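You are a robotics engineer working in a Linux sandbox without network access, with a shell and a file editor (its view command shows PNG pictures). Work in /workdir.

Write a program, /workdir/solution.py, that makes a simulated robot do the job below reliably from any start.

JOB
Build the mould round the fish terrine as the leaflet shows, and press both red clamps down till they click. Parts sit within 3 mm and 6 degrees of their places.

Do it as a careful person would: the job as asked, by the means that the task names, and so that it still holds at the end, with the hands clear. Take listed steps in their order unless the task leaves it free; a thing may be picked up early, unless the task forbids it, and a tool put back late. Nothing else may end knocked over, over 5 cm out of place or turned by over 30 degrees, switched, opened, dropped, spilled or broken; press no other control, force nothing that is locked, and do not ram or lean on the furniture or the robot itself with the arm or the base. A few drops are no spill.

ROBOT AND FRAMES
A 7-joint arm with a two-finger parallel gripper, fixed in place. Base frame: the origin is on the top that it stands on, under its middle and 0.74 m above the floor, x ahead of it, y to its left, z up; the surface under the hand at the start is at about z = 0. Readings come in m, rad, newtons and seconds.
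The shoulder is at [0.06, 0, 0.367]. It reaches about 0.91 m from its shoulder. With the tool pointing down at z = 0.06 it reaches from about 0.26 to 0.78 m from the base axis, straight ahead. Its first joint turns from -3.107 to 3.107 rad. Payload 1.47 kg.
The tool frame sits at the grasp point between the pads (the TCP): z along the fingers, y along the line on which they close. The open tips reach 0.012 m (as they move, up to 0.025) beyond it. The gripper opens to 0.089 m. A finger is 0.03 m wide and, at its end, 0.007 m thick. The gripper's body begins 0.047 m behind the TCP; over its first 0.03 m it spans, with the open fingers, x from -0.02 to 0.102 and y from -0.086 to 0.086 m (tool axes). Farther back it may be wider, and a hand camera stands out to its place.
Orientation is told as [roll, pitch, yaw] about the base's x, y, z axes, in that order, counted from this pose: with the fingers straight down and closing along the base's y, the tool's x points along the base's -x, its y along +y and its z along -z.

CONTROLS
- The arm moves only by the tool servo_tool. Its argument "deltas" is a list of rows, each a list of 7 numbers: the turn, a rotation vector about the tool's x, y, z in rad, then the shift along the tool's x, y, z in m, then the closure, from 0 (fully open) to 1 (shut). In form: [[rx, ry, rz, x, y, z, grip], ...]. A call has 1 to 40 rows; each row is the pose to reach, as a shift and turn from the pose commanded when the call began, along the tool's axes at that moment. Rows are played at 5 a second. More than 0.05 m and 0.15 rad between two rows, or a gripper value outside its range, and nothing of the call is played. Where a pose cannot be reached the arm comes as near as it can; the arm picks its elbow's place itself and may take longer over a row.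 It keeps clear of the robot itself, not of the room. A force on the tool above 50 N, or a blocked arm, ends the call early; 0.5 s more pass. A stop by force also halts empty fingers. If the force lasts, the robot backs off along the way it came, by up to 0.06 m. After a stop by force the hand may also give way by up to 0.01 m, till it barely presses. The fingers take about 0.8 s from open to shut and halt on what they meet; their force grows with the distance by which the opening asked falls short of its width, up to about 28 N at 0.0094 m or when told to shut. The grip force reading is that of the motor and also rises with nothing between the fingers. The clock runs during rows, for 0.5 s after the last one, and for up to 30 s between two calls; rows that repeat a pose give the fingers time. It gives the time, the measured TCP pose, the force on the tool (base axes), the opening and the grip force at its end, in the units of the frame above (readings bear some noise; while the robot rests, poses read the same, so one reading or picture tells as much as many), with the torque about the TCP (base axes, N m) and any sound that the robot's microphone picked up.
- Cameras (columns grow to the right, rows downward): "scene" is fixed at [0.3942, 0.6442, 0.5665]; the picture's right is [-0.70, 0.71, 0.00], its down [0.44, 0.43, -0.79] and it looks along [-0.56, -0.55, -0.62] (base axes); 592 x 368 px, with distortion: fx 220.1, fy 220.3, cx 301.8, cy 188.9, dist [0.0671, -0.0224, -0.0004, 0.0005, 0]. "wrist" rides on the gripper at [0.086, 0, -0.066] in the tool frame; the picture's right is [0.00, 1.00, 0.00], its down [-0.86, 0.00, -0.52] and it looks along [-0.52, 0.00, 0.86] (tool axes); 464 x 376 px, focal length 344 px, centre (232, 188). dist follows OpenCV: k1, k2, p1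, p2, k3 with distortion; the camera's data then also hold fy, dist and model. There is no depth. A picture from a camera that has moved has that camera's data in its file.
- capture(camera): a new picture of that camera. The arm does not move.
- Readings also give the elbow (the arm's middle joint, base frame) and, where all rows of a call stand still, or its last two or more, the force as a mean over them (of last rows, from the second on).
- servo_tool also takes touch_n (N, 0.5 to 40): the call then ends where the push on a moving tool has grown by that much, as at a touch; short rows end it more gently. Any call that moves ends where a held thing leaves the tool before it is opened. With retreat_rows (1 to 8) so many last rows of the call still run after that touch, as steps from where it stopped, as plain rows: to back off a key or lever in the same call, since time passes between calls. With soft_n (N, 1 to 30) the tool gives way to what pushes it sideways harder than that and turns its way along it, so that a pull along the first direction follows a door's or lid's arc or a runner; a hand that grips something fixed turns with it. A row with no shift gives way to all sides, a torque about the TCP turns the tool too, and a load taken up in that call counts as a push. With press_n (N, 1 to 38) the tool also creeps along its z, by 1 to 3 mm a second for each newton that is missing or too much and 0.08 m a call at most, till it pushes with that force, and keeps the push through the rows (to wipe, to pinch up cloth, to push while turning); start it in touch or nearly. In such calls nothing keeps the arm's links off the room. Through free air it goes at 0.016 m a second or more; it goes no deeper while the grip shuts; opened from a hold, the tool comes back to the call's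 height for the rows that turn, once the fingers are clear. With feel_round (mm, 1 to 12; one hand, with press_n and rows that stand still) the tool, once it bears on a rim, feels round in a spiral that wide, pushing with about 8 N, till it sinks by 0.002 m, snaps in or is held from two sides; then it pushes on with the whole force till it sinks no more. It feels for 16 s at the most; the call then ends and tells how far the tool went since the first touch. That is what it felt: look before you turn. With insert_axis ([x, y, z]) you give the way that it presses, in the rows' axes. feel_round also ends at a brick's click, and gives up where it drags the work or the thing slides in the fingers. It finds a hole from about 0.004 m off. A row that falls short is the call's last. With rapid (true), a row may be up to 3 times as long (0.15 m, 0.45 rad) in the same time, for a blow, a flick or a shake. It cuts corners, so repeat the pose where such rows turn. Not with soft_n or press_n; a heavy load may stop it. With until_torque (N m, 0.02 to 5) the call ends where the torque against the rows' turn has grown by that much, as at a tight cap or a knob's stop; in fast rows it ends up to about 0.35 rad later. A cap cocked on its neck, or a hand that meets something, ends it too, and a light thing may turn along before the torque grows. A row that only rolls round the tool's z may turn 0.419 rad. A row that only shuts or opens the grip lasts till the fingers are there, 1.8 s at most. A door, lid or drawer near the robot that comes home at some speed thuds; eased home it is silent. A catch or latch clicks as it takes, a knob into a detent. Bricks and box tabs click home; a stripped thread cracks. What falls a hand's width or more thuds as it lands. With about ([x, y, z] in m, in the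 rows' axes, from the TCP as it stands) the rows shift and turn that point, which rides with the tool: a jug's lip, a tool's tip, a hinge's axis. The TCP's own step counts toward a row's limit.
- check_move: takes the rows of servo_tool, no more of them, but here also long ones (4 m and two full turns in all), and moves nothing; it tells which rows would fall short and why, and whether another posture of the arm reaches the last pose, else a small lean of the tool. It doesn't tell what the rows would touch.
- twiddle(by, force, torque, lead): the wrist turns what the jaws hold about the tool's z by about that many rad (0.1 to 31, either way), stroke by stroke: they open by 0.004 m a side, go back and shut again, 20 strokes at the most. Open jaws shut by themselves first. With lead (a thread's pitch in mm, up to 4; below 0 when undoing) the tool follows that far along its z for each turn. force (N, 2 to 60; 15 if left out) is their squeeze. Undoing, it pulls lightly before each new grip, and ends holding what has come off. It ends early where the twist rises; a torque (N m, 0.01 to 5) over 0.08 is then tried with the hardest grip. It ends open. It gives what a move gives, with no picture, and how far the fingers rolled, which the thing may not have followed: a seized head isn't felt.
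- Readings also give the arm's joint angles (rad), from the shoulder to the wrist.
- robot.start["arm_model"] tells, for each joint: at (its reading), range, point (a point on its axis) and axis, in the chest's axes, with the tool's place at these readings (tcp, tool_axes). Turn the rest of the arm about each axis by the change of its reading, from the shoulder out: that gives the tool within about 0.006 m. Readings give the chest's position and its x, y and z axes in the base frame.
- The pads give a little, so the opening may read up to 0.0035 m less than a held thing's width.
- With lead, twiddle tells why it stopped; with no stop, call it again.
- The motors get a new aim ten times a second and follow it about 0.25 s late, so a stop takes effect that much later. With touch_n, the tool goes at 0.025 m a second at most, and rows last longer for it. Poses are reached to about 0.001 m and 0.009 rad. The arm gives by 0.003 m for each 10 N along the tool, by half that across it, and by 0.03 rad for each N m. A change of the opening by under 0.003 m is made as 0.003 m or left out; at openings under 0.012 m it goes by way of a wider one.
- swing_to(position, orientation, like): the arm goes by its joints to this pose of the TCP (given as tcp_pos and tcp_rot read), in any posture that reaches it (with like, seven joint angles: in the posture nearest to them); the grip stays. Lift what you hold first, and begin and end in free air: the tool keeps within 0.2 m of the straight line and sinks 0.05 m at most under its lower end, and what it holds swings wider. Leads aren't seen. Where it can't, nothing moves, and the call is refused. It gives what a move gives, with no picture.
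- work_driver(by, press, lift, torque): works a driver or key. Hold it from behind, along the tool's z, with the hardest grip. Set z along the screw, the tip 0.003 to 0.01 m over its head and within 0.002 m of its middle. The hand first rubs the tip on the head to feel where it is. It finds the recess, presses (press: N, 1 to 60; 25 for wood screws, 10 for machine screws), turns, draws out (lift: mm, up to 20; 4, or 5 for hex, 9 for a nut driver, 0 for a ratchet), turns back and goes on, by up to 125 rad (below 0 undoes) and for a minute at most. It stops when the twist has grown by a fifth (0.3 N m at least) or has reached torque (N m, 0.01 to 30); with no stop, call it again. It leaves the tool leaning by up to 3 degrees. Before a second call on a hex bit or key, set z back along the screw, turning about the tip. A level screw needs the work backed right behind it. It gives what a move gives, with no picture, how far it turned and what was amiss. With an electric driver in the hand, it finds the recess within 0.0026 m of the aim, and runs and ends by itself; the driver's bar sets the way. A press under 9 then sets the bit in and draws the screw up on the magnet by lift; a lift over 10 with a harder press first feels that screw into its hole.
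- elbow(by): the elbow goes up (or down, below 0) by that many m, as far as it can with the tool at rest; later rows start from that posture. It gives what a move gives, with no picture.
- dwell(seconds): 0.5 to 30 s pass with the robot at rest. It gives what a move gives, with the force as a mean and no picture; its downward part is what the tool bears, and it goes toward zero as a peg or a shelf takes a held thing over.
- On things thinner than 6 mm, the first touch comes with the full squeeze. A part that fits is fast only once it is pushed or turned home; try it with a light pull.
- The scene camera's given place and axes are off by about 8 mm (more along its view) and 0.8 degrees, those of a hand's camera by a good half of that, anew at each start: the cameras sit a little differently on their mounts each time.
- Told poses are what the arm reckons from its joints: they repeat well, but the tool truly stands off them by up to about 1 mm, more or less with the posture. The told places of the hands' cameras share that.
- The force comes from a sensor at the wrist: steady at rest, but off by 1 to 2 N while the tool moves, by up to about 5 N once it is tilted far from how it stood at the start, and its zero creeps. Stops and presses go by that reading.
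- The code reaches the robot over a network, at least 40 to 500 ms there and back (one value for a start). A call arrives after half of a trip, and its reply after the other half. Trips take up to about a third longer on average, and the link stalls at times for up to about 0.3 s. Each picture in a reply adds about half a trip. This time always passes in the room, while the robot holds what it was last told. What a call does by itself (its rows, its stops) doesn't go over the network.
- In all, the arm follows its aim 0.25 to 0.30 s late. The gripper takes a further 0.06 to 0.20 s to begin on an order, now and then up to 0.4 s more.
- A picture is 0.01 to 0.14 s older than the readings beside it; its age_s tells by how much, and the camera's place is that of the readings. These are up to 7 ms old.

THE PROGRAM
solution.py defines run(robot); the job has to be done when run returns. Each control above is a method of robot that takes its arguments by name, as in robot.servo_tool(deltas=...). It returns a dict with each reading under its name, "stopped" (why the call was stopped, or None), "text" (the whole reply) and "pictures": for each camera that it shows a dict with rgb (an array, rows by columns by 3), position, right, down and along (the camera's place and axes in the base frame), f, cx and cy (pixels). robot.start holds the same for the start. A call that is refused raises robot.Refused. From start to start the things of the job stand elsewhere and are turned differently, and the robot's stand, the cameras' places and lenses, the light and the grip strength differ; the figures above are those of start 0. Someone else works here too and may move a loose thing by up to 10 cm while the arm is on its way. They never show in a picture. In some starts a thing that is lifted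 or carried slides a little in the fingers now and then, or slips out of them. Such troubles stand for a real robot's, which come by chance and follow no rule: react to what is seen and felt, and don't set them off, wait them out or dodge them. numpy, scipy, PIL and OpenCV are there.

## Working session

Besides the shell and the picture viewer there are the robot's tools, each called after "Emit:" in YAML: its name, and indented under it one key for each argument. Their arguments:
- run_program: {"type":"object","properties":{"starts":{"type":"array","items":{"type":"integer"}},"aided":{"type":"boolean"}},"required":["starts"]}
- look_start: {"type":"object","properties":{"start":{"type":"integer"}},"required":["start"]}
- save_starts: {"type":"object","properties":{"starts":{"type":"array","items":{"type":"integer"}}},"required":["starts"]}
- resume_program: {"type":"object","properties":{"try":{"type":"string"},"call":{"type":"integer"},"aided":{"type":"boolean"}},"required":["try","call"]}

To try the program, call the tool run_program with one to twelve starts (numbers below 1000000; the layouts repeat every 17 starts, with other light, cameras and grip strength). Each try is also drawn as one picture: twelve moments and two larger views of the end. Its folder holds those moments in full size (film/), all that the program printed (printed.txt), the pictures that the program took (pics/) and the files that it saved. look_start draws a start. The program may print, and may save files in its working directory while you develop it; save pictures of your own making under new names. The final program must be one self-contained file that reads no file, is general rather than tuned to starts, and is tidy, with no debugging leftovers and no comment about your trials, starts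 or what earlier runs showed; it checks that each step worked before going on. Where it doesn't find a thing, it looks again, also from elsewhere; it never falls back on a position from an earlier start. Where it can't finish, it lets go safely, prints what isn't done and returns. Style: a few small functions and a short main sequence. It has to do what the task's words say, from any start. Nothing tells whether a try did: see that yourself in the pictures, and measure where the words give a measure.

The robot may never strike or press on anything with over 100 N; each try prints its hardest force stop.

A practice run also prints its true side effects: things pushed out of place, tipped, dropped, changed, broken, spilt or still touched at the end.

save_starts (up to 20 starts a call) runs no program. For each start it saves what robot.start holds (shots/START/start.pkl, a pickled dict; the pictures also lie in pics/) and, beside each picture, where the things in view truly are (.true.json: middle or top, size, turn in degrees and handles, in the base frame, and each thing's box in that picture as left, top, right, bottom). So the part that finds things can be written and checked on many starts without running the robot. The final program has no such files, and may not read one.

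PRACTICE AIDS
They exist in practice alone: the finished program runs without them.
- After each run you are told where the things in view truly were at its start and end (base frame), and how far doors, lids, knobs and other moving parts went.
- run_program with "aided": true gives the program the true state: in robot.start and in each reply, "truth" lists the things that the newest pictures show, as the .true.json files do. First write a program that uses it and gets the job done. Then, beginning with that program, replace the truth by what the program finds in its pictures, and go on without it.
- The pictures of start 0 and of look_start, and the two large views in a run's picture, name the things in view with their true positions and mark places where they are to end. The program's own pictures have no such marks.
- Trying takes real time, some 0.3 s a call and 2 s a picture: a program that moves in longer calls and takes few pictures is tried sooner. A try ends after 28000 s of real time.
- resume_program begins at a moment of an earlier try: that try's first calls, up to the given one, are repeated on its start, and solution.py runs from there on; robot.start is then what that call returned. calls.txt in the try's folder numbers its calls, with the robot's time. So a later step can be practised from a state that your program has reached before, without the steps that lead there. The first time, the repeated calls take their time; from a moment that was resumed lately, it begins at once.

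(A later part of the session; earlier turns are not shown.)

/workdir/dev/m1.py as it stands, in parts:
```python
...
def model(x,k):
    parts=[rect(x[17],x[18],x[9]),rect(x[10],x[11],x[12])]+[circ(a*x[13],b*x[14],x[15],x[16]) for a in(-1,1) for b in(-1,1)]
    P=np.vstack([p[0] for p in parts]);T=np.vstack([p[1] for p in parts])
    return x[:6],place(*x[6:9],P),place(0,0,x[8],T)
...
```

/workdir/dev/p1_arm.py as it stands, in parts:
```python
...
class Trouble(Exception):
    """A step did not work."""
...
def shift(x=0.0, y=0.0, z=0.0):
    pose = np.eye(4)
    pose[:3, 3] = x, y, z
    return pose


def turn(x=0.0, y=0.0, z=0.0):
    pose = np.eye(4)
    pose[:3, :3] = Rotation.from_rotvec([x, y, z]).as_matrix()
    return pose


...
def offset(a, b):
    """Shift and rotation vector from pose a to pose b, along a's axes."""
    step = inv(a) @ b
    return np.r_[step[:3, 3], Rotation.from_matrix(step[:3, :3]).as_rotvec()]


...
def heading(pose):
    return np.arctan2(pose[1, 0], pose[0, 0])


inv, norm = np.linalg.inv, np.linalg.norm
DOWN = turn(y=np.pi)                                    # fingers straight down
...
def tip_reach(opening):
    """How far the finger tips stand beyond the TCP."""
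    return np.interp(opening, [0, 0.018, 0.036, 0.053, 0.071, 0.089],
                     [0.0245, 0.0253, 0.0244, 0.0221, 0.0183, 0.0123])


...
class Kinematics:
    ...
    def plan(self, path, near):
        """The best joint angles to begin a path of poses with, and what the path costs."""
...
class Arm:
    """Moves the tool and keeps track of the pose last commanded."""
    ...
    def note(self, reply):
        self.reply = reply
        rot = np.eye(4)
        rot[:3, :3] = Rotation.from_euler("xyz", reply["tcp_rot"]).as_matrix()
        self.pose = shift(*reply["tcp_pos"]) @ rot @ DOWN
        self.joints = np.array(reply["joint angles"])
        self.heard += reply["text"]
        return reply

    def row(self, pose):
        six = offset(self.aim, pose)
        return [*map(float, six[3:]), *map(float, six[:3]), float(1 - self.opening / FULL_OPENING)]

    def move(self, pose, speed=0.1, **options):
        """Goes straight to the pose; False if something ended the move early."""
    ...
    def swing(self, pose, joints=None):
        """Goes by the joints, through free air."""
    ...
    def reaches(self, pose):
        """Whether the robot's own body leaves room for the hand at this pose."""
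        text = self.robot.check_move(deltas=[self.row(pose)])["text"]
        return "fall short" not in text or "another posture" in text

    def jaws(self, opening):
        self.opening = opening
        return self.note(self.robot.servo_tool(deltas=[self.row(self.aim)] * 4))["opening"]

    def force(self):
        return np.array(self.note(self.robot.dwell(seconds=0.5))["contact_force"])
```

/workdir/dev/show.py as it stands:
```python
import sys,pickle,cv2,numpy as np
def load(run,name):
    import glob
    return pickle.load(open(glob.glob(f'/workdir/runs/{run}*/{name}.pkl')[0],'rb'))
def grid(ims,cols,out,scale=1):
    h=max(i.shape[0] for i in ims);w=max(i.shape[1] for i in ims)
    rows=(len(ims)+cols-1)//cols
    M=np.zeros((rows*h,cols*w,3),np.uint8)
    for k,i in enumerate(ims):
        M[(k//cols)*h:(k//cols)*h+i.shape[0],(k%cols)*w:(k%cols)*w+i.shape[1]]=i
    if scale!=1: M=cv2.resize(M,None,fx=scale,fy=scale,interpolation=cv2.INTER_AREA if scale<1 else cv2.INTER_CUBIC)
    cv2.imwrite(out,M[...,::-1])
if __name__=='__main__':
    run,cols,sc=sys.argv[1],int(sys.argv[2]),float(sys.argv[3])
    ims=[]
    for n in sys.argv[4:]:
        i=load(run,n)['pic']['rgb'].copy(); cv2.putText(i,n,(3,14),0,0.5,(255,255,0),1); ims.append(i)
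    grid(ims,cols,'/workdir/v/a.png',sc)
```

View /workdir/runs/013_start8/film.png

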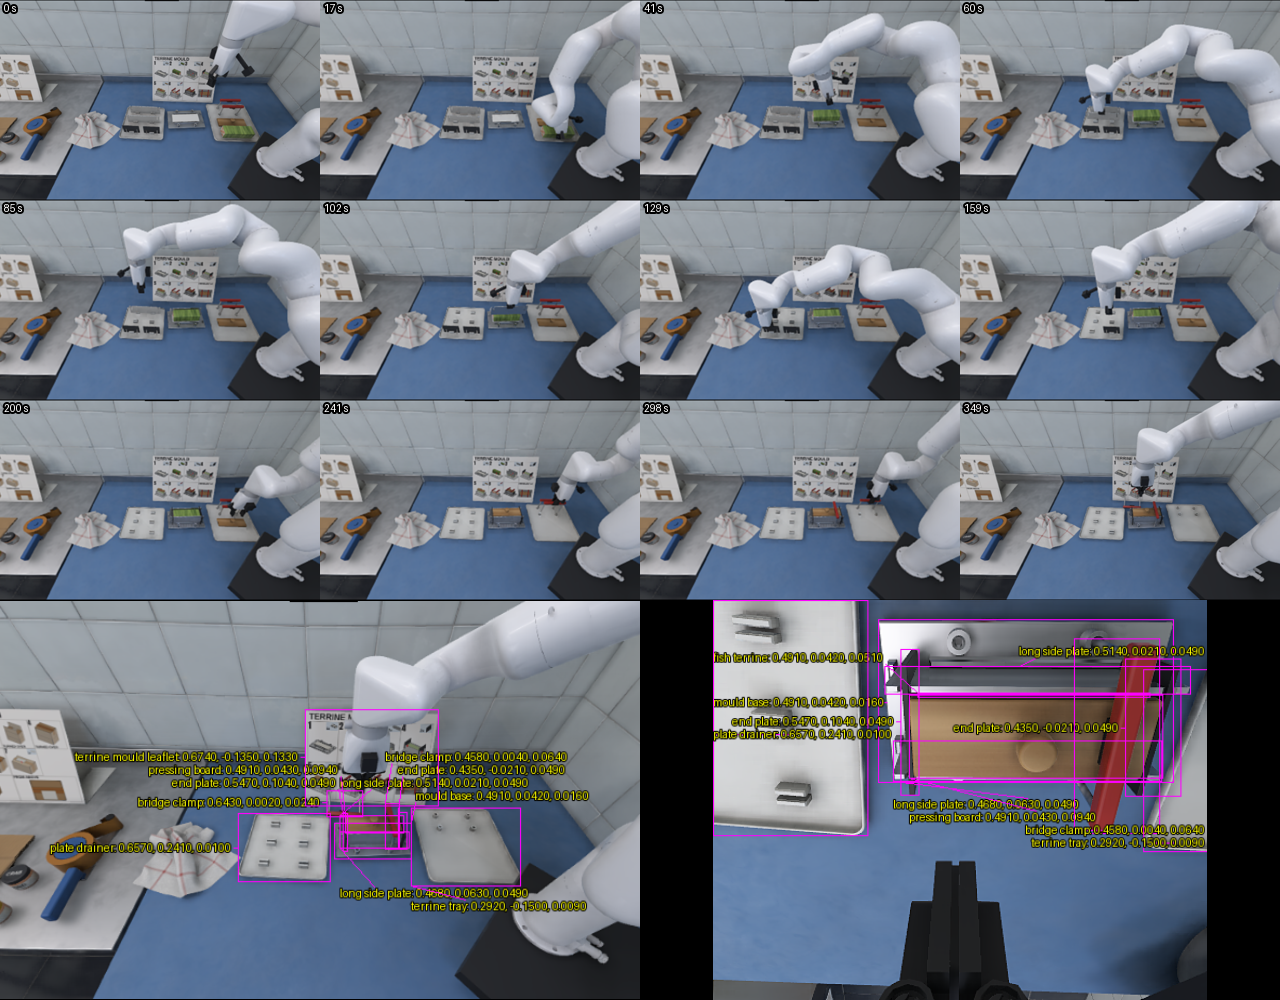

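```bash
cd /workdir; ls runs/013_start8/*.pkl | xargs -n1 basename | tr '\n' ' '; python dev/show.py 013 4 0.75 01_terrine_hover 02_terrine_low 04_terrine_over 05_terrine_near 09_long_hover 10_long_low 12_long_over 13_long_near 25_end_hover 26_end_low 28_end_over 29_end_near 41_board_hover 42_board_low 44_board_over 45_board_near; grep -n "" runs/013_start8/calls.txt | sed -n '195,240p' | tr '\n' ';'
```

```text
01_terrine_hover.pkl 02_terrine_low.pkl 03_terrine_lifted.pkl 04_terrine_over.pkl 05_terrine_near.pkl 06_terrine_down.pkl 07_terrine_free.pkl 08_terrine_after.pkl 09_long_hover.pkl 10_long_low.pkl 11_long_lifted.pkl 12_long_over.pkl 13_long_near.pkl 14_long_down.pkl 15_long_free.pkl 16_long_after.pkl 17_long_hover.pkl 18_long_low.pkl 19_long_lifted.pkl 20_long_over.pkl 21_long_near.pkl 22_long_down.pkl 23_long_free.pkl 24_long_after.pkl 25_end_hover.pkl 26_end_low.pkl 27_end_lifted.pkl 28_end_over.pkl 29_end_near.pkl 30_end_down.pkl 31_end_free.pkl 32_end_after.pkl 33_end_hover.pkl 34_end_low.pkl 35_end_lifted.pkl 36_end_over.pkl 37_end_near.pkl 38_end_down.pkl 39_end_free.pkl 40_end_after.pkl 41_board_hover.pkl 42_board_low.pkl 43_board_lifted.pkl 44_board_over.pkl 45_board_near.pkl 46_board_down.pkl 47_board_free.pkl 48_board_after.pkl 49_clamp_hover.pkl 50_clamp_low.pkl 51_clamp_lifted.pkl 52_clamp_over.pkl 53_clamp_near.pkl 54_clamp_down.pkl 55_clamp_free.pkl 56_clamp_after.pkl 57_clamp_pressed.pkl 58_clamp_hover.pkl 59_clamp_low.pkl 60_clamp_lifted.pkl 61_clamp_over.pkl 62_clamp_near.pkl 63_clamp_down.pkl 64_clamp_free.pkl 65_clamp_after.pkl 66_clamp_pressed.pkl 195:195 269.4 s servo_tool;196:196 270.5 s dwell;197:197 271.6 s dwell;198:198 273.0 s servo_tool;199:199 274.2 s dwell;200:200 275.3 s dwell;201:201 276.6 s servo_tool;202:202 277.7 s dwell;203:203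 278.8 s dwell;204:204 280.2 s servo_tool;205:205 281.3 s dwell;206:206 282.4 s dwell;207:207 284.1 s servo_tool;208:208 284.2 s capture;209:209 285.9 s servo_tool;210:210 290.1 s servo_tool;211:211 292.2 s swing_to;212:212 293.2 s swing_to;213:213 293.3 s capture;214:214 294.8 s servo_tool;215:215 294.9 s capture;216:216 296.7 s servo_tool;217:217 297.8 s dwell;218:218 299.6 s servo_tool;219:219 300.8 s dwell;220:220 302.4 s servo_tool;221:221 303.5 s dwell;222:222 305.2 s servo_tool;223:223 305.3 s capture;224:224 310.1 s servo_tool;225:225 310.2 s capture;226:226 311.4 s dwell;227:227 313.1 s servo_tool;228:228 313.2 s capture;229:229 316.1 s servo_tool;230:230 317.2 s dwell;231:231 317.3 s capture;232:232 319.2 s servo_tool;233:233 319.3 s capture;234:234 321.0 s servo_tool;235:235 321.2 s capture;236:236 323.1 s servo_tool;237:237 326.7 s servo_tool;238:238 328.2 s servo_tool;239:239 329.3 s dwell;240:240 330.4 s dwell;
```

View /workdir/v/a.png

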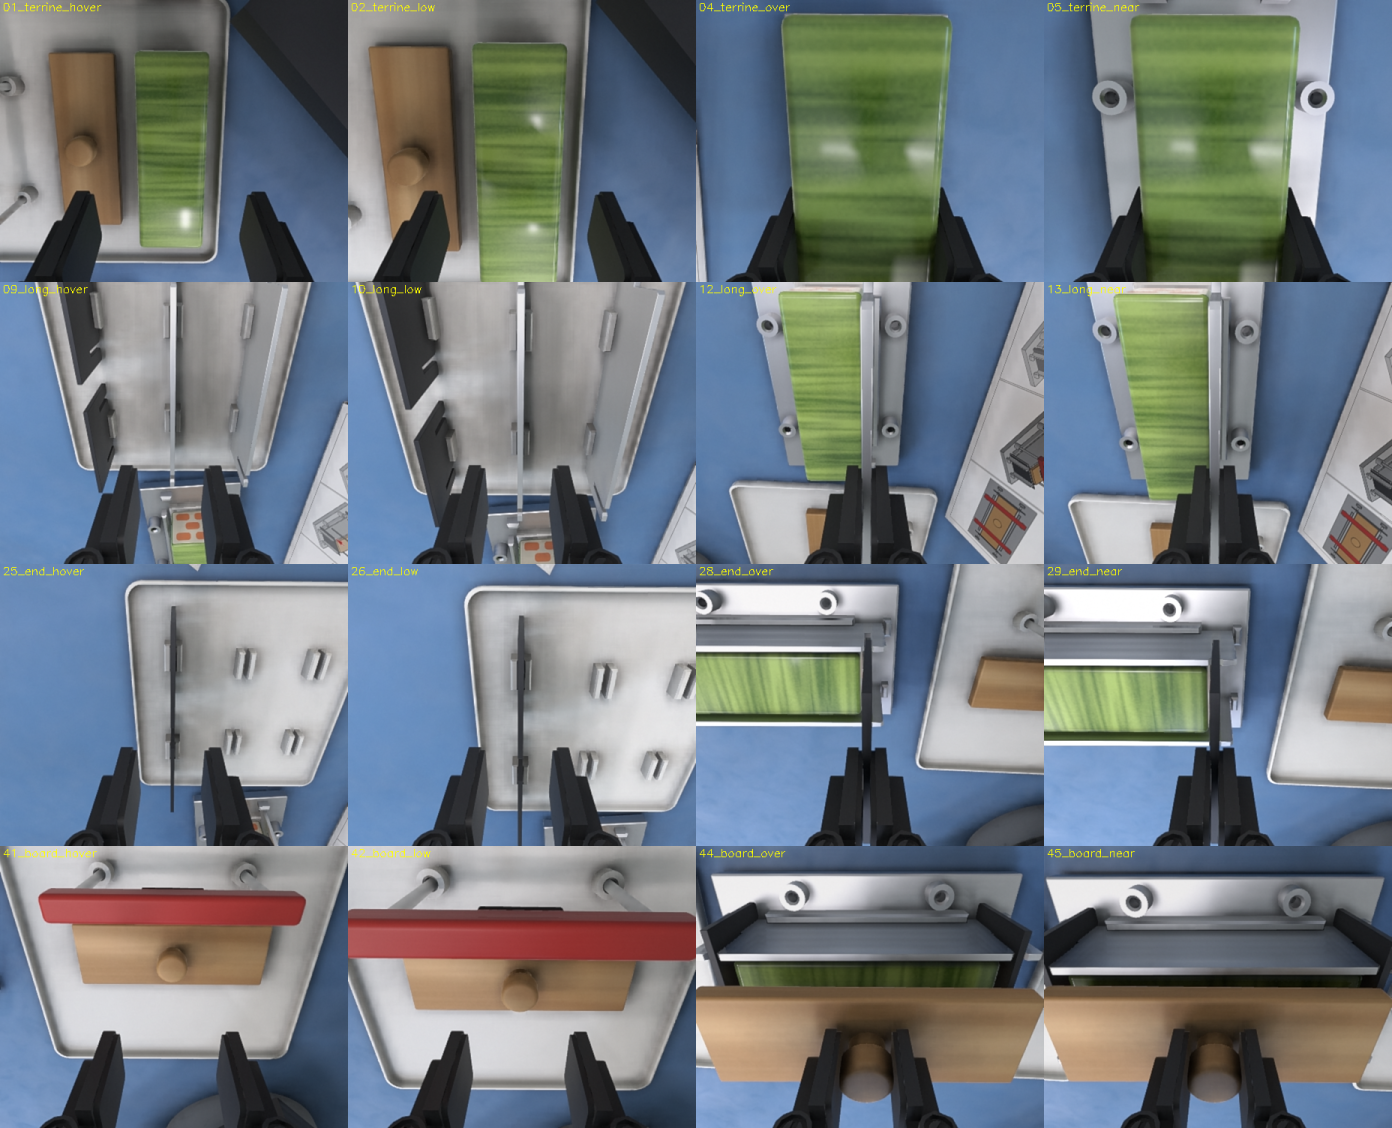

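```bash
cd /workdir; cat > dev/x2.py <<'E'
def run(robot):
    arm = Arm(robot); arm.opening = 0
    f0 = arm.force()
    arm.move(shift(z=-0.052) @ arm.aim)
    print(arm.move(shift(z=-0.02) @ arm.aim, touch_n=3), arm.pose[2,3]-0.0243)
    for n in (6, 10, 14, 18, 22, 26, 30, 35):
        o = arm.note(robot.servo_tool(deltas=[arm.row(arm.aim)] * 8, press_n=n)); arm.aim = arm.pose
        print(n, arm.pose[2,3]-0.0243, np.array(o["contact_force"]) - f0, o["stopped"], {k: o[k] for k in o if "sound" in k or "hear" in k})
        print(o["text"].split("chest axes")[1][50:], [l for l in o["text"].split("\n") if "click" in l])
    print(o.keys())
    arm.move(shift(z=0.06) @ arm.aim)
    for t in robot.capture(camera="wrist")["truth"]: print(t)
E
cat dev/p1_arm.py dev/x2.py > solution.py
```

```text
(no output)
```

Emit:
resume_program:
  try: "013_start8"
  call: 208
  aided: true

```text
start 8: the program ran to its end; ended at 308 s after 13 calls; force stops 0; side effects: none; picture: runs/014_start8/film.png
truly, at the start (base frame, m): mould base middle [0.491, 0.042, 0.016], turned -132.0 degrees; long side plate middle [0.657, 0.241, 0.037], turned -137.0 degrees; end plate middle [0.65, 0.333, 0.037], turned -137.0 degrees; long side plate middle [0.706, 0.188, 0.037], turned -137.0 degrees; end plate middle [0.565, 0.254, 0.037], turned -137.0 degrees; fish terrine middle [0.23, -0.088, 0.029], turned -135.0 degrees; pressing board middle [0.284, -0.142, 0.022], turned -135.0 degrees; bridge clamp middle [0.327, -0.186, 0.051], turned -45.0 degrees; bridge clamp middle [0.364, -0.222, 0.051], turned -45.0 degrees; terrine tray middle [0.292, -0.151, 0.009], turned -135.0 degrees; terrine mould leaflet middle [0.672, -0.133, 0.133], turned -136.0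 degrees
truly, at the end (base frame, m): mould base middle [0.491, 0.042, 0.016], turned -132.0 degrees; long side plate middle [0.514, 0.021, 0.049], turned -132.0 degrees; end plate middle [0.435, -0.021, 0.049], turned 138.0 degrees; long side plate middle [0.468, 0.063, 0.049], turned -132.0 degrees; end plate middle [0.547, 0.104, 0.049], turned 138.0 degrees; fish terrine middle [0.491, 0.042, 0.051], turned -132.0 degrees; pressing board middle [0.491, 0.043, 0.094], turned -132.0 degrees; bridge clamp middle [0.458, 0.004, 0.063], turned 48.0 degrees; bridge clamp middle [0.364, -0.222, 0.051], turned -45.0 degrees; terrine mould leaflet middle [0.672, -0.133, 0.133], turned -136.0 degrees; terrine tray middle [0.292, -0.151, 0.009], turned -135.0 degrees; plate drainer middle [0.657, 0.241, 0.01], turned -137.0 degrees
lse 0.111
6 0.1107 [-0.4  0.2  6.3] None {}
0.0, 1.0]] []
10 0.11059999999999999 [-1.2  0.5 10.5] None {}
0.0, 1.0]] []
14 0.10959999999999999 [-3.   1.2 14.1] None {'heard': 'snap'}
0.0, 1.0]]
heard: snap []
18 0.10959999999999999 [-3.9  1.3 18.3] None {}
0.0, 1.0]] []
22 0.10959999999999999 [-5.1  1.2 21. ] None {}
0.0, 1.0]] []
26 0.10959999999999999 [-7.4  1.1 25.9] None {}
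0.0, 1.0]] []
30 0.10959999999999999 [-9.7  1.  30.9] None {}
0.0, 1.0]] []
35 0.10959999999999999 [-10.8   1.   33.4] None {}
0.0, 1.0]] []
dict_keys(['stopped', 'text', 't', 'tcp_pos', 'tcp_rot', 'contact_force', 'mean force', 'torque', 'opening', 'gripper_force', 'joint angles', 'elbow', "joints allow a turn about the tool's z of", 'chest position', 'chest axes', 'truth', 'pictures'])
{'name': 'mould base', 'centre': [0.491, 0.042, 0.016], 'size': [0.22, 0.13, 0.032], 'yaw': -132.0, 'tilt': 0, 'foot_top_z': [0.0, 0.032]}
{'name': 'long side plate', 'centre': [0.514, 0.021, 0.049], 'size': [0.194, 0.004, 0.066], 'yaw': -132.0, 'tilt': 0, 'foot_top_z': [0.016, 0.082]}
{'name': 'end plate', 'centre': [0.435, -0.021, 0.049], 'size': [0.092, 0.004, 0.066], 'yaw': 138.0, 'tilt': 0, 'foot_top_z': [0.016, 0.082]}
{'name': 'long side plate', 'centre': [0.468, 0.063, 0.049], 'size': [0.194, 0.004, 0.066], 'yaw': -132.0, 'tilt': 0, 'foot_top_z': [0.016, 0.082]}
{'name': 'end plate', 'centre': [0.547, 0.104, 0.049], 'size': [0.092, 0.004, 0.066], 'yaw': 138.0, 'tilt': 0, 'foot_top_z': [0.016, 0.082]}
{'name': 'fish terrine', 'centre': [0.491, 0.042, 0.051], 'size': [0.157, 0.053, 0.05], 'yaw': -132.0, 'tilt': 0, 'foot_top_z': [0.026, 0.076]}
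{'name': 'pressing board', 'centre': [0.491, 0.043, 0.094], 'size': [0.16, 0.055, 0.036], 'yaw': -132.0, 'tilt': 0, 'foot_top_z': [0.076, 0.112]}
{'name': 'bridge clamp', 'centre': [0.458, 0.004, 0.063], 'size': [0.014, 0.122, 0.093], 'yaw': 48.0, 'tilt': 0, 'foot_top_z': [0.017, 0.11]}
{'name': 'bridge clamp', 'centre': [0.364, -0.222, 0.051], 'size': [0.014, 0.122, 0.093], 'yaw': -45.0, 'tilt': 4, 'foot_top_z': [0.004, 0.098]}
{'name': 'terrine mould leaflet', 'centre': [0.672, -0.133, 0.133], 'size': [0.42, 0.193, 0.265], 'yaw': -136.0, 'tilt': 0, 'foot_top_z': [0.0, 0.265]}
{'name': 'terrine tray', 'centre': [0.292, -0.151, 0.009], 'size': [0.25, 0.27, 0.018], 'yaw': -135.0, 'tilt': 0, 'foot_top_z': [0.0, 0.018]}
{'name': 'plate drainer', 'centre': [0.657, 0.241, 0.01], 'size': [0.25, 0.23, 0.02], 'yaw': -137.0, 'tilt': 0, 'foot_top_z': [0.0, 0.02]}
```

```bash
cd /workdir; python - <<'E'
s=open('dev/p1_arm.py').read()
s=s.replace('self.heard += reply["text"]','self.heard += str(reply.get("heard", ""))')
open('dev/p1_arm.py','w').write(s)
E
cat > dev/x_job2.py <<'E'


# ---------------------------------------------------------------- aided experiment
import pickle
np.set_printoptions(precision=4, suppress=True, linewidth=170)
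NAMES = dict(base="mould base", terrine="fish terrine", long="long side plate", end="end plate",
             board="pressing board", clamp="bridge clamp", tray="terrine tray", drainer="plate drainer", leaflet="terrine mould leaflet")
SHOT = [0]
KNOWN = {k: [] for k in NAMES}
HELD = [None]

def true_pose(t, kind):
    return shift(*t["centre"]) @ turn(z=np.radians(t["yaw"] + 90 * (kind == "clamp"))) @ shift(z=-t["size"][2] / 2)

def learn(truth, tag):
    for kind, name in NAMES.items():
        ts = []
        for t in truth:
            if t["name"] == name and "size" in t and all(t["centre"] != u["centre"] for u in ts): ts.append(t)
        for t in ts:
            p = true_pose(t, kind)
            d = [norm(p[:3, 3] - o[:3, 3]) for o in KNOWN[kind]]
            if len(d) < (2 if kind in ("long", "end", "clamp") else 1) and (not d or min(d) > 0.03):
                KNOWN[kind].append(p); continue
            k = int(np.argmin(d))
            if d[k] > 0.004 and HELD[0] != (kind, k):
                print("  !! MOVED", tag, kind, k, KNOWN[kind][k][:3, 3], np.degrees(heading(KNOWN[kind][k])).round(), "->", t)
            KNOWN[kind][k] = p

def look(arm, tag, camera="wrist"):
    o = arm.robot.capture(camera=camera)
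    SHOT[0] += 1
    pickle.dump(dict(pic=o["pictures"][camera], truth=o.get("truth"), tool=arm.pose, opening=arm.reply["opening"]),
                open(f"{SHOT[0]:02d}_{tag}.pkl", "wb"))
    learn(o["truth"], tag)
    return o["truth"]

SPEC = dict(  # tip height in part, grip yaw, open, shut, seat z
    terrine=(0.028, 0, 0.064, 0.0510, 0.026), long=(0.057, 0, 0.03, 0.0, 0.016), end=(0.057, 0, 0.03, 0.0, 0.016),
    board=(0.016, np.pi / 2, 0.045, 0.0, 0.076), clamp=(0.080, 0, 0.035, 0.0, 0.018))
HIGH = 0.125

def at_height(pose, z):
    return shift(z=z - pose[2, 3]) @ pose

def eased(pose):
    out = pose[:2, 3] - (0.06, 0)
    r = norm(out)
    return shift(*(out / r * np.clip(np.clip(r, 0.30, 0.60) - r, -0.1, 0.1))) @ pose

def choose(arm, kind, part, goal):
    tip, yaw, wide, narrow, seat = SPEC[kind]
    options = []
    for flip, lean, again in product((0, np.pi), (0, -0.15, 0.15, -0.3, 0.3), (0, np.pi)):
        if kind == "board" and (abs(lean) > 0 and False): continue
        grasp = shift(z=tip + (0.015 * abs(np.sin(lean)) if kind in ("terrine", "board") else 0)) @ turn(z=yaw + flip) @ turn(y=lean) @ DOWN @ shift(z=-tip_reach(narrow))
        g = goal @ turn(z=again) @ shift(z=seat)
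        if abs(offset(part, g)[5]) > 2.4: continue
        path = [part, shift(z=0.035) @ part, eased(at_height(part, HIGH)), at_height(g, HIGH), g]
        path = [p @ grasp for p in path]
        q, cost = arm.model.plan(path[2:0:-1] + path, arm.joints)
        options.append((cost + 4 * abs(lean), q, path, lean, grasp, again))
    return sorted(options, key=lambda o: o[0])

def pull_tray(arm, options):
    tray = KNOWN["tray"][0]
    if (inv(tray) @ KNOWN["terrine"][0])[1, 3] > 0: tray = tray @ turn(z=np.pi)
    away = tray[:3, 1]
    for d in np.arange(0, 0.046, 0.005):
        if arm.reaches(shift(*(away * d)) @ options[0][2][0]): break
    print("tray pull needed", d)
    if d == 0: return False
    d = min(d + 0.004, 0.045)
    best = []
    for side, flip in product((-1, 1), (0, np.pi)):
        grip = tray @ shift(side * 0.123, 0.03, 0.007) @ turn(z=np.pi / 2 + flip) @ DOWN @ shift(z=-0.0245)
        path = [shift(z=0.13) @ grip, grip, shift(*(away * d)) @ grip]
        q, cost = arm.model.plan(path, arm.joints)
        best.append((cost + 3 * norm(grip[:2, 3] - KNOWN["base"][0][:2, 3]), q, path))
    cost, q, path = min(best, key=lambda b: b[0])
    print("  tray cost", cost)
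    arm.jaws(0.024)
    arm.swing(shift(z=0.08) @ path[0], q); arm.move(path[0]); look(arm, "rim")
    print(arm.move(path[1], speed=0.06)); f0 = arm.force(); t0 = np.array(arm.reply["torque"])
    print("  rim", arm.jaws(0), arm.force() - f0)
    print("  pull", arm.move(path[2], speed=0.02), arm.force() - f0, arm.reply["torque"] - t0)
    arm.jaws(0.02); arm.move(shift(z=0.13) @ arm.aim); look(arm, "pulled")
    arm.move(shift(z=0.08) @ arm.aim)
    return True

def in_hand(arm, truth, kind, k, grasp, tag):
    p = KNOWN[kind][k]
    t = [t for t in truth if t["name"] == NAMES[kind] and "size" in t and np.allclose(true_pose(t, kind), p)]
    off = offset(arm.pose @ inv(grasp), p)[:3]
    if not t or norm(off) > 0.002 or t[0]["tilt"] > 2: print("  ?? in hand", tag, off, t)

def checked(arm, ok, tag):
    if not ok:
        print("  !! STOP", tag, arm.reply["stopped"], arm.reply.get("heard"), arm.pose[:3, 3], arm.reply["opening"])
        arm.robot.dwell(seconds=1.0)
        for t in look(arm, "stop", "scene"): print("     ", t["name"], t.get("centre"), t.get("yaw"), t.get("tilt"), t.get("foot_top_z"))
        look(arm, "stopw")
        raise Trouble(tag)

def transfer(arm, kind, k, place):
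    tip, yaw, wide, narrow, seat = SPEC[kind]
    for attempt in range(4):
        part = KNOWN[kind][k]
        arm.jaws(wide)
        options = choose(arm, kind, part, KNOWN["base"][0] @ place)
        if kind == "terrine" and attempt == 0 and pull_tray(arm, options): continue
        if kind == "terrine": options = [next((o for o in options[:8] if arm.reaches(o[2][0])), options[0])]
        cost, q, path, lean, grasp, again = options[0]
        print(kind, "cost", round(cost, 2), "lean", lean, "q", q)
        arm.swing(path[2], q)
        look(arm, kind + "_hover")
        if norm(KNOWN[kind][k][:3, 3] - part[:3, 3]) > 0.002: continue
        checked(arm, arm.move(path[1]), "approach"); look(arm, kind + "_low")
        if norm(KNOWN[kind][k][:3, 3] - part[:3, 3]) > 0.002: arm.move(path[2]); continue
        break
    checked(arm, arm.move(path[0], speed=0.05), "descend")
    f0 = arm.force(); t0 = np.array(arm.reply["torque"])
    print("  shut", arm.jaws(narrow), arm.reply["gripper_force"], arm.force() - f0)
    HELD[0] = kind, k
    checked(arm, arm.move(path[1], speed=0.05), "lift")
    print("  lifted", arm.force() - f0, arm.reply["torque"] - t0, arm.reply["opening"])
    checked(arm, arm.move(path[2]), "rise")
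    KNOWN[kind][k] = arm.pose @ inv(grasp)
    in_hand(arm, look(arm, kind + "_lifted"), kind, k, grasp, "lifted")
    checked(arm, arm.move(path[3]), "carry")
    KNOWN[kind][k] = arm.pose @ inv(grasp)
    in_hand(arm, look(arm, kind + "_over"), kind, k, grasp, "over")
    base = KNOWN["base"][0]
    goal = base @ place @ turn(z=again) @ shift(z=seat) @ grasp
    checked(arm, arm.move(at_height(goal, arm.aim[2, 3])), "shift")
    f1 = arm.force()
    low = dict(terrine=0.010, long=0.066, end=0.072, board=0.012, clamp=0.025)[kind]
    checked(arm, arm.move(shift(z=low) @ goal), "lower")
    KNOWN[kind][k] = arm.pose @ inv(grasp)
    in_hand(arm, look(arm, kind + "_near"), kind, k, grasp, "near")
    stop = 0.004 + 0.015 * abs(np.sin(lean)) if kind in ("long", "end") else -0.003
    print("  down", arm.move(shift(z=stop) @ goal, speed=0.025, touch_n=3), "above seat", round(arm.pose[2, 3] - goal[2, 3], 4), arm.force() - f1, arm.reply["opening"])
    arm.jaws(dict(terrine=0.064, long=0.014, end=0.014, board=0.04, clamp=0.03)[kind])
    arm.move(shift(z=0.05) @ arm.aim)
    if kind == "clamp":
        arm.jaws(0); arm.heard = ""
        top = at_height(goal @ turn(y=lean * 0), 0.111 + 0.0243)
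        arm.move(shift(z=0.008) @ top)
        arm.move(shift(z=-0.004) @ top, touch_n=3)
        z = arm.pose[2, 3] - 0.0243
        arm.note(arm.robot.servo_tool(deltas=[arm.row(arm.aim)] * 10, press_n=20)); arm.aim = arm.pose
        print("  press", z, arm.pose[2, 3] - 0.0243, arm.heard)
    arm.move(at_height(goal, HIGH + 0.11))
    KNOWN[kind][k] = goal @ inv(grasp)
    truth = look(arm, kind + "_after")
    print("  placed", offset(base @ place @ shift(z=seat), KNOWN[kind][k]), [t["tilt"] for t in truth if t["name"] == NAMES[kind] and "tilt" in t])
    HELD[0] = None

def pirouette(arm, xy, z, tag):
    az = np.arctan2(xy[1], xy[0] - 0.06)
    for rel in (2.3, 0.8, -0.8, -2.3):
        arm.swing(shift(*xy, z) @ turn(z=az + np.pi + rel) @ DOWN)
        look(arm, tag)

def run(robot):
    arm = Arm(robot)
    learn(robot.start["truth"], "start")
    arm.move(at_height(arm.aim, 0.36))
    pirouette(arm, arm.aim[:2, 3], 0.36, "scan")
    base = KNOWN["base"][0]
    xy = eased(base)[:2, 3]
    az = np.arctan2(xy[1], xy[0] - 0.06)
    pirouette(arm, xy, 0.36, "round")
    for rel, side, z in ((-1.5, 0.05, 0.2), (-1.5, -0.05, 0.16), (0, 0, 0.2), (1.5, 0.05, 0.16), (1.5, -0.05, 0.2)):
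        arm.swing(shift(*xy, z) @ turn(z=az + np.pi + rel) @ DOWN @ shift(0.01, side, 0))
        look(arm, "cal")
    order = lambda kind: sorted((0, 1), key=lambda k: norm(KNOWN[kind][k][:2, 3]))
    jobs = [("terrine", 0, np.eye(4))]
    jobs += [("long", k, shift(y=y)) for k, y in zip(order("long"), (0.0315, -0.0315))]
    jobs += [("end", k, shift(x=x) @ turn(z=np.pi / 2)) for k, x in zip(order("end"), (0.084, -0.084))]
    jobs += [("board", 0, np.eye(4))]
    jobs += [("clamp", k, shift(x=x) @ turn(z=np.pi / 2)) for k, x in zip(order("clamp"), (0.05, -0.05))]
    try:
        for kind, k, place in jobs:
            transfer(arm, kind, k, place)
    except Trouble as e:
        print("TROUBLE", e)
E
cat dev/p1_arm.py dev/x_job2.py > solution.py
```

```text
(no output)
```

Emit:
run_program:
  starts: [3,6,11]
  aided: true

```text
start 3: the program ran to its end; ended at 442 s after 260 calls; force stops 0; side effects: none; picture: runs/015_start3/film.png
truly, at the start (base frame, m): mould base middle [0.213, 0.364, 0.016], turned 157.0 degrees; long side plate middle [0.259, 0.627, 0.037], turned -101.0 degrees; end plate middle [0.199, 0.697, 0.037], turned -101.0 degrees; long side plate middle [0.33, 0.613, 0.037], turned -101.0 degrees; end plate middle [0.178, 0.583, 0.037], turned -101.0 degrees; fish terrine middle [0.172, 0.107, 0.029], turned -89.0 degrees; pressing board middle [0.248, 0.108, 0.022], turned -89.0 degrees; bridge clamp middle [0.309, 0.109, 0.051], turned 1.0 degrees; bridge clamp middle [0.361, 0.109, 0.051], turned 1.0 degrees
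truly, at the end (base frame, m): mould base middle [0.213, 0.364, 0.016], turned 157.0 degrees; long side plate middle [0.201, 0.336, 0.049], turned -23.0 degrees; end plate middle [0.291, 0.331, 0.049], turned -113.0 degrees; long side plate middle [0.225, 0.393, 0.049], turned -23.0 degrees; end plate middle [0.136, 0.397, 0.049], turned -113.0 degrees; fish terrine middle [0.213, 0.364, 0.051], turned -23.0 degrees; pressing board middle [0.213, 0.364, 0.094], turned -23.0 degrees; bridge clamp middle [0.167, 0.384, 0.063], turned -23.0 degrees; bridge clamp middle [0.259, 0.344, 0.063], turned -23.0 degrees; terrine mould leaflet middle [0.533, 0.289, 0.133], turned -89.0 degrees; terrine tray middle [0.302, 0.109, 0.009], turned -90.0 degrees; plate drainer middle [0.259, 0.627, 0.01], turned -101.0 degrees
wn False above seat 0.0101 [ 0.1 -0.1  0.2] 0.0041
  placed [ 0.001  -0.0006  0.      0.      0.      3.1416] [0, 0]
long cost 0.86 lean 0 q [ 1.1769  0.5585 -0.0255  1.6279  0.0165  0.9555 -0.2331]
  shut 0.0041 26.4 [-0.7 -0.2  0.1]
  lifted [-0.1 -0.2 -1.4] [ 0.03 -0.01 -0.01] 0.0041
  down True above seat 0.004 [-0.2 -0.1 -0.5] 0.0041
  placed [0.0003 0.0001 0.     0.     0.     3.1416] [0, 0]
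end cost 0.56 lean 0 q [ 1.3795  0.5414 -0.0101  1.6552  0.0064  0.945  -0.0117]
  shut 0.0041 25.9 [ 0.   0.  -0.1]
  lifted [-0.3  0.  -0.6] [-0.01 -0.05  0.  ] 0.0041
  down True above seat 0.0041 [ 0.   0.2 -0.1] 0.0041
  placed [-0.0012 -0.0002  0.      0.      0.      0.    ] [0, 0]
end cost 0.93 lean 0 q [ 1.3746  0.5942 -0.0007  1.5696  0.0005  0.9778 -0.0051]
  shut 0.0041 25.3 [-0.3 -0.1  0.3]
  lifted [-0.1 -0.4 -0.2] [ 0.06 -0.04 -0.01] 0.0041
  down True above seat 0.0045 [-0.2  0.  -0.2] 0.0041
  placed [-0.0001  0.0007  0.      0.      0.      0.    ] [0, 0]
board cost 0.66 lean 0 q [ 0.5727 -0.2498 -0.1452  2.8397 -0.0684  0.5503  0.4903]
  shut 0.0237 27.8 [ 0.3 -0.6 -0.1]
  lifted [ 0.2 -0.3 -1.1] [0.05 0.03 0.01] 0.0237
  !! MOVED board_lifted clamp 0 [0.351  0.109  0.0045] 90.0 -> {'name': 'bridge clamp', 'centre': [0.356, 0.109, 0.051], 'size': [0.014, 0.122, 0.093], 'yaw': 0.0, 'tilt': 0, 'foot_top_z': [0.004, 0.097]}
  down False above seat -0.0002 [0.  0.  0.9] 0.0237
  placed [-0.      0.     -0.      0.      0.      3.1416] [0]
clamp cost 1.03 lean 0 q [ 0.5544 -0.3902 -0.207   2.7203 -0.1084  0.8069 -1.1331]
  shut 0.0141 28.1 [-0.2  0.   0.2]
  lifted [-0.2  0.  -0.7] [ 0.   -0.03 -0.01] 0.0141
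  down False above seat -0.0013 [-0.9  2.6 -3.9] 0.0141
  press 0.1097 0.10959999999999999 
  placed [-0.0004 -0.0002 -0.0015 -0.     -0.     -3.1416] [0, 6]
clamp cost 0.76 lean 0 q [ 0.5155 -0.224  -0.208   2.5778 -0.0649  0.7842 -1.2123]
  shut 0.0144 28.0 [ 0.6 -0.1  0. ]
  lifted [ 0.  -0.1 -0.8] [ 0.01  0.   -0.01] 0.0144
  ?? in hand over [-0.0007 -0.002  -0.0004] [{'name': 'bridge clamp', 'centre': [0.26, 0.344, 0.171], 'size': [0.014, 0.122, 0.093], 'yaw': -23.0, 'tilt': 2, 'foot_top_z': [0.124, 0.218]}]
  ?? in hand near [ 0.0001 -0.0022 -0.0002] [{'name': 'bridge clamp', 'centre': [0.261, 0.344, 0.089], 'size': [0.014, 0.122, 0.093], 'yaw': -23.0, 'tilt': 2, 'foot_top_z': [0.042, 0.136]}]
  down False above seat 0.0129 [ 0.  -0.2  0. ] 0.0141
  press 0.1108 0.1095 snap
  placed [ 0.0004  0.0002 -0.0015 -0.     -0.     -3.1416] [0, 0]

start 6: the program ran to its end; ended at 454 s after 257 calls; force stops 0; side effects: none; picture: runs/015_start6/film.png
truly, at the start (base frame, m): mould base middle [0.384, -0.005, 0.016], turned -13.0 degrees; long side plate middle [0.602, 0.157, 0.037], turned -131.0 degrees; end plate middle [0.586, 0.248, 0.037], turned -131.0 degrees; long side plate middle [0.656, 0.109, 0.037], turned -131.0 degrees; end plate middle [0.51, 0.16, 0.037], turned -131.0 degrees; fish terrine middle [0.158, -0.156, 0.029], turned -133.0 degrees; pressing board middle [0.213, -0.208, 0.022], turned -133.0 degrees; bridge clamp middle [0.257, -0.251, 0.051], turned -43.0 degrees; bridge clamp middle [0.295, -0.286, 0.051], turned -43.0 degrees; terrine mould leaflet middle [0.607, -0.202, 0.133], turned -132.0 degrees; plate drainer middle [0.602, 0.157, 0.01], turned -131.0 degrees; terrine tray middle [0.221, -0.216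, 0.009], turned -133.0 degrees
truly, at the end (base frame, m): mould base middle [0.384, -0.005, 0.016], turned -13.0 degrees; long side plate middle [0.391, 0.026, 0.049], turned 167.0 degrees; end plate middle [0.302, 0.014, 0.049], turned -103.0 degrees; long side plate middle [0.377, -0.035, 0.049], turned 167.0 degrees; end plate middle [0.466, -0.023, 0.049], turned -103.0 degrees; pressing board middle [0.385, -0.002, 0.094], turned -13.0 degrees; bridge clamp middle [0.433, -0.016, 0.063], turned -13.0 degrees; bridge clamp middle [0.335, 0.006, 0.063], turned -13.0 degrees; terrine tray middle [0.236, -0.23, 0.009], turned -133.0 degrees; terrine mould leaflet middle [0.607, -0.202, 0.133], turned -132.0 degrees; plate drainer middle [0.602, 0.157, 0.01], turned -131.0 degrees
ue above seat 0.0041 [ 0.1 -0.4  0.1] 0.0041
  placed [-0.0002  0.0003  0.      0.      0.      3.1416] [0, 0]
long cost 0.73 lean 0 q [ 0.1448  0.5575  0.0443  1.6298 -0.0288  0.955  -0.6562]
  shut 0.0041 25.2 [0.4 0.  0. ]
  lifted [ 0.2  0.4 -1.2] [-0.07  0.03  0.  ] 0.0041
  down True above seat 0.0041 [-0.3  0.  -0.2] 0.0041
  placed [-0.0001  0.0007  0.      0.      0.      3.1416] [0, 0]
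end cost 0.62 lean 0 q [ 0.3667  0.188  -0.0245  2.1832  0.0066  0.7706 -0.5173]
  shut 0.0041 25.9 [ 0.3 -0.2 -0.1]
  lifted [ 0.4 -0.1 -0.6] [0.   0.07 0.  ] 0.0041
  down True above seat 0.0037 [ 0.1 -0.4  0.5] 0.0041
  placed [ 0.0009  0.0001  0.     -0.     -0.     -3.1416] [0, 0]
end cost 2.48 lean -0.15 q [ 0.3516  0.6194  0.1465  1.5119 -0.1529  1.1601 -0.3067]
  shut 0.0041 25.8 [0.  0.1 0. ]
  lifted [ 0.1  0.1 -0.7] [-0.02  0.02 -0.01] 0.0041
  ?? in hand over [ 0.0001 -0.0005 -0.0055] [{'name': 'end plate', 'centre': [0.301, 0.014, 0.152], 'size': [0.092, 0.004, 0.066], 'yaw': -103.0, 'tilt': 0, 'foot_top_z': [0.118, 0.185]}]
  ?? in hand near [-0.0001 -0.0011 -0.0052] [{'name': 'end plate', 'centre': [0.301, 0.014, 0.116], 'size': [0.092, 0.004, 0.066], 'yaw': -103.0, 'tilt': 0, 'foot_top_z': [0.082, 0.149]}]
  down True above seat 0.0062 [ 0.3 -0.3 -0.2] 0.0041
  placed [ 0.0001  0.0002  0.     -0.     -0.     -3.1416] [0, 0]
board cost 0.91 lean 0 q [-0.8603 -0.2487 -0.0699  2.8406 -0.0329  0.5494 -0.1321]
  shut 0.0235 27.8 [0.2 0.1 1.1]
  lifted [ 0.3  0.1 -1. ] [-0.01  0.03  0.  ] 0.0235
  down False above seat 0.0072 [0.4 0.1 1.1] 0.0235
  placed [-0.001  -0.0002  0.006   0.      0.      0.0698] [0]
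clamp cost 0.63 lean 0 q [-0.7378 -0.2917 -0.1601  2.6414 -0.0646  0.7895 -1.666 ]
  shut 0.0143 27.4 [ 1.1 -0.6  0.5]
  lifted [ 0.  -0.2 -0.5] [0.03 0.01 0.  ] 0.0139
  down False above seat 0.0118 [0.2 0.  0.1] 0.0139
  press 0.11520000000000001 0.1103 snap
  !! MOVED clamp_after board 0 [ 0.383 -0.005  0.082] -9.0 -> {'name': 'pressing board', 'centre': [0.385, -0.002, 0.094], 'size': [0.16, 0.055, 0.036], 'yaw': -13.0, 'tilt': 0, 'foot_top_z': [0.076, 0.112]}
  placed [ 0.0003 -0.0002 -0.0015  0.      0.      0.    ] [0, 6]
clamp cost 1.42 lean 0 q [-0.4151 -0.1316 -0.4596  2.4755 -0.0824  0.786  -1.6333]
  shut 0.0143 27.6 [ 0.8 -0.6  0.3]
  lifted [-0.3 -0.1 -0.6] [ 0.03 -0.03  0.01] 0.0139
  down False above seat 0.0001 [1.  0.  1.2] 0.0139
  press 0.11120000000000001 0.11 snap
  placed [-0.0003  0.0002 -0.0015  0.      0.      0.    ] [0, 0]

start 11: the program ran to its end; ended at 337 s after 237 calls; force stops 0; side effects: none; picture: runs/015_start11/film.png
truly, at the start (base frame, m): mould base middle [0.47, -0.311, 0.016], turned 98.0 degrees; long side plate middle [0.695, -0.342, 0.037], turned 179.0 degrees; end plate middle [0.752, -0.271, 0.037], turned 179.0 degrees; long side plate middle [0.693, -0.414, 0.037], turned 179.0 degrees; end plate middle [0.638, -0.269, 0.037], turned 179.0 degrees; fish terrine middle [0.139, -0.224, 0.029], turned -176.0 degrees; pressing board middle [0.144, -0.3, 0.022], turned -176.0 degrees; bridge clamp middle [0.148, -0.362, 0.051], turned -86.0 degrees; bridge clamp middle [0.152, -0.414, 0.051], turned -86.0 degrees; terrine tray middle [0.145, -0.312, 0.009], turned -176.0 degrees; terrine mould leaflet middle [0.517, -0.577, 0.133], turned 180.0 degrees
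truly, at the end (base frame, m): mould base middle [0.47, -0.311, 0.016], turned 98.0 degrees; long side plate middle [0.439, -0.315, 0.049], turned 98.0 degrees; end plate middle [0.482, -0.394, 0.049], turned -172.0 degrees; long side plate middle [0.501, -0.307, 0.049], turned -82.0 degrees; end plate middle [0.458, -0.227, 0.049], turned -172.0 degrees; fish terrine middle [0.47, -0.312, 0.051], turned -82.0 degrees; pressing board middle [0.471, -0.311, 0.094], turned -82.0 degrees; bridge clamp middle [0.463, -0.261, 0.063], turned -82.0 degrees; bridge clamp middle [0.477, -0.36, 0.063], turned -82.0 degrees; terrine mould leaflet middle [0.517, -0.577, 0.133], turned 180.0 degrees; plate drainer middle [0.695, -0.342, 0.01], turned 179.0 degrees; terrine tray middle [0.144, -0.311, 0.009], turned -176.0 degrees
tray pull needed 0.0
terrine cost 1.02 lean 0 q [-1.3054 -0.2836  0.0814  2.8318  0.0409  0.5928 -1.3308]
  shut 0.0524 3.6 [ 0.1 -1.  -0.1]
  lifted [-0.3 -0.3 -4.9] [ 0.06 -0.04  0.  ] 0.0524
  down False above seat 0.0006 [0.4 0.  1.2] 0.0524
  placed [-0.001   0.0001 -0.      0.      0.      3.1416] [0]
long cost 1.6 lean 0.15 q [-0.6537  0.5379  0.1604  1.7099 -0.0141  0.7678 -0.494 ]
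  shut 0.004 23.6 [0.  0.  0.2]
  lifted [ 0.  -0.4 -1.5] [0.07 0.01 0.01] 0.004
  down True above seat 0.0062 [-0.4 -0.4  0. ] 0.004
  placed [ 0.0004 -0.0002  0.      0.      0.      0.    ] [0, 0]
long cost 2.31 lean -0.3 q [-0.4582  0.5886 -0.1967  1.6729  0.4434  0.6828  2.2326]
  shut 0.004 23.0 [ 0.1 -0.1  0.2]
  lifted [-0.1 -0.5 -1.2] [ 0.08 -0.02  0.02] 0.004
  down True above seat 0.0081 [-0.2  0.1  0.2] 0.004
  placed [-0.0004  0.0002  0.      0.      0.      3.1416] [0, 0]
end cost 0.52 lean 0 q [-0.4819  0.559   0.0564  1.6277 -0.0366  0.9558 -0.3954]
  shut 0.004 22.9 [0.1 0.4 0.2]
  lifted [-0.1 -0.1 -0.4] [ 0.02 -0.03 -0.02] 0.004
  down True above seat 0.0037 [-0.2 -0.2  0.3] 0.004
  placed [ 0.0002 -0.0009  0.      0.      0.      0.    ] [0, 0]
end cost 1.39 lean 0.15 q [-0.4258  0.5977  0.0437  1.6061  0.0419  0.7989 -0.401 ]
  shut 0.004 22.1 [-0.2  0.1  0. ]
  lifted [-0.3 -0.3 -0.2] [ 0.05 -0.05  0.01] 0.004
  down True above seat 0.0059 [-1.  -0.1  0.1] 0.004
  placed [-0.0003 -0.0001  0.      0.      0.      0.    ] [0, 0]
board cost 0.74 lean 0 q [-1.1976 -0.2071 -0.1079  2.8006 -0.0424  0.5472  0.2341]
  shut 0.0236 25.1 [-0.1  0.1  0. ]
  lifted [ 0.1  0.4 -1.5] [-0.03  0.01 -0.01] 0.0236
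  down False above seat -0.0007 [ 0.1 -0.2  1.6] 0.0236
  placed [-0.0001 -0.001   0.      0.      0.      3.1416] [0]
clamp cost 0.61 lean 0 q [-1.0244 -0.1879 -0.3072  2.5383 -0.08    0.7841 -1.3396]
  shut 0.014 25.2 [ 0.  -0.5 -0.1]
  lifted [-0.2  0.5 -0.7] [-0.07 -0.03  0.  ] 0.014
  down False above seat 0.0119 [ 0.3 -0.4  0.2] 0.014
  press 0.111 0.1095 snap
  placed [-0.     -0.0005 -0.0015 -0.     -0.     -3.1416] [0, 4]
clamp cost 0.55 lean 0 q [-1.1562 -0.014  -0.1952  2.36   -0.0037  0.7953 -1.4184]
  shut 0.014 24.8 [ 0.8 -0.7 -0.4]
  lifted [ 0.3  0.  -0.8] [0.01 0.07 0.  ] 0.014
  down False above seat 0.0115 [0.6 0.1 0.7] 0.014
  press 0.1108 0.1097 snap
  placed [-0.0001 -0.0005 -0.0015 -0.     -0.     -3.1416] [0, 0]
```

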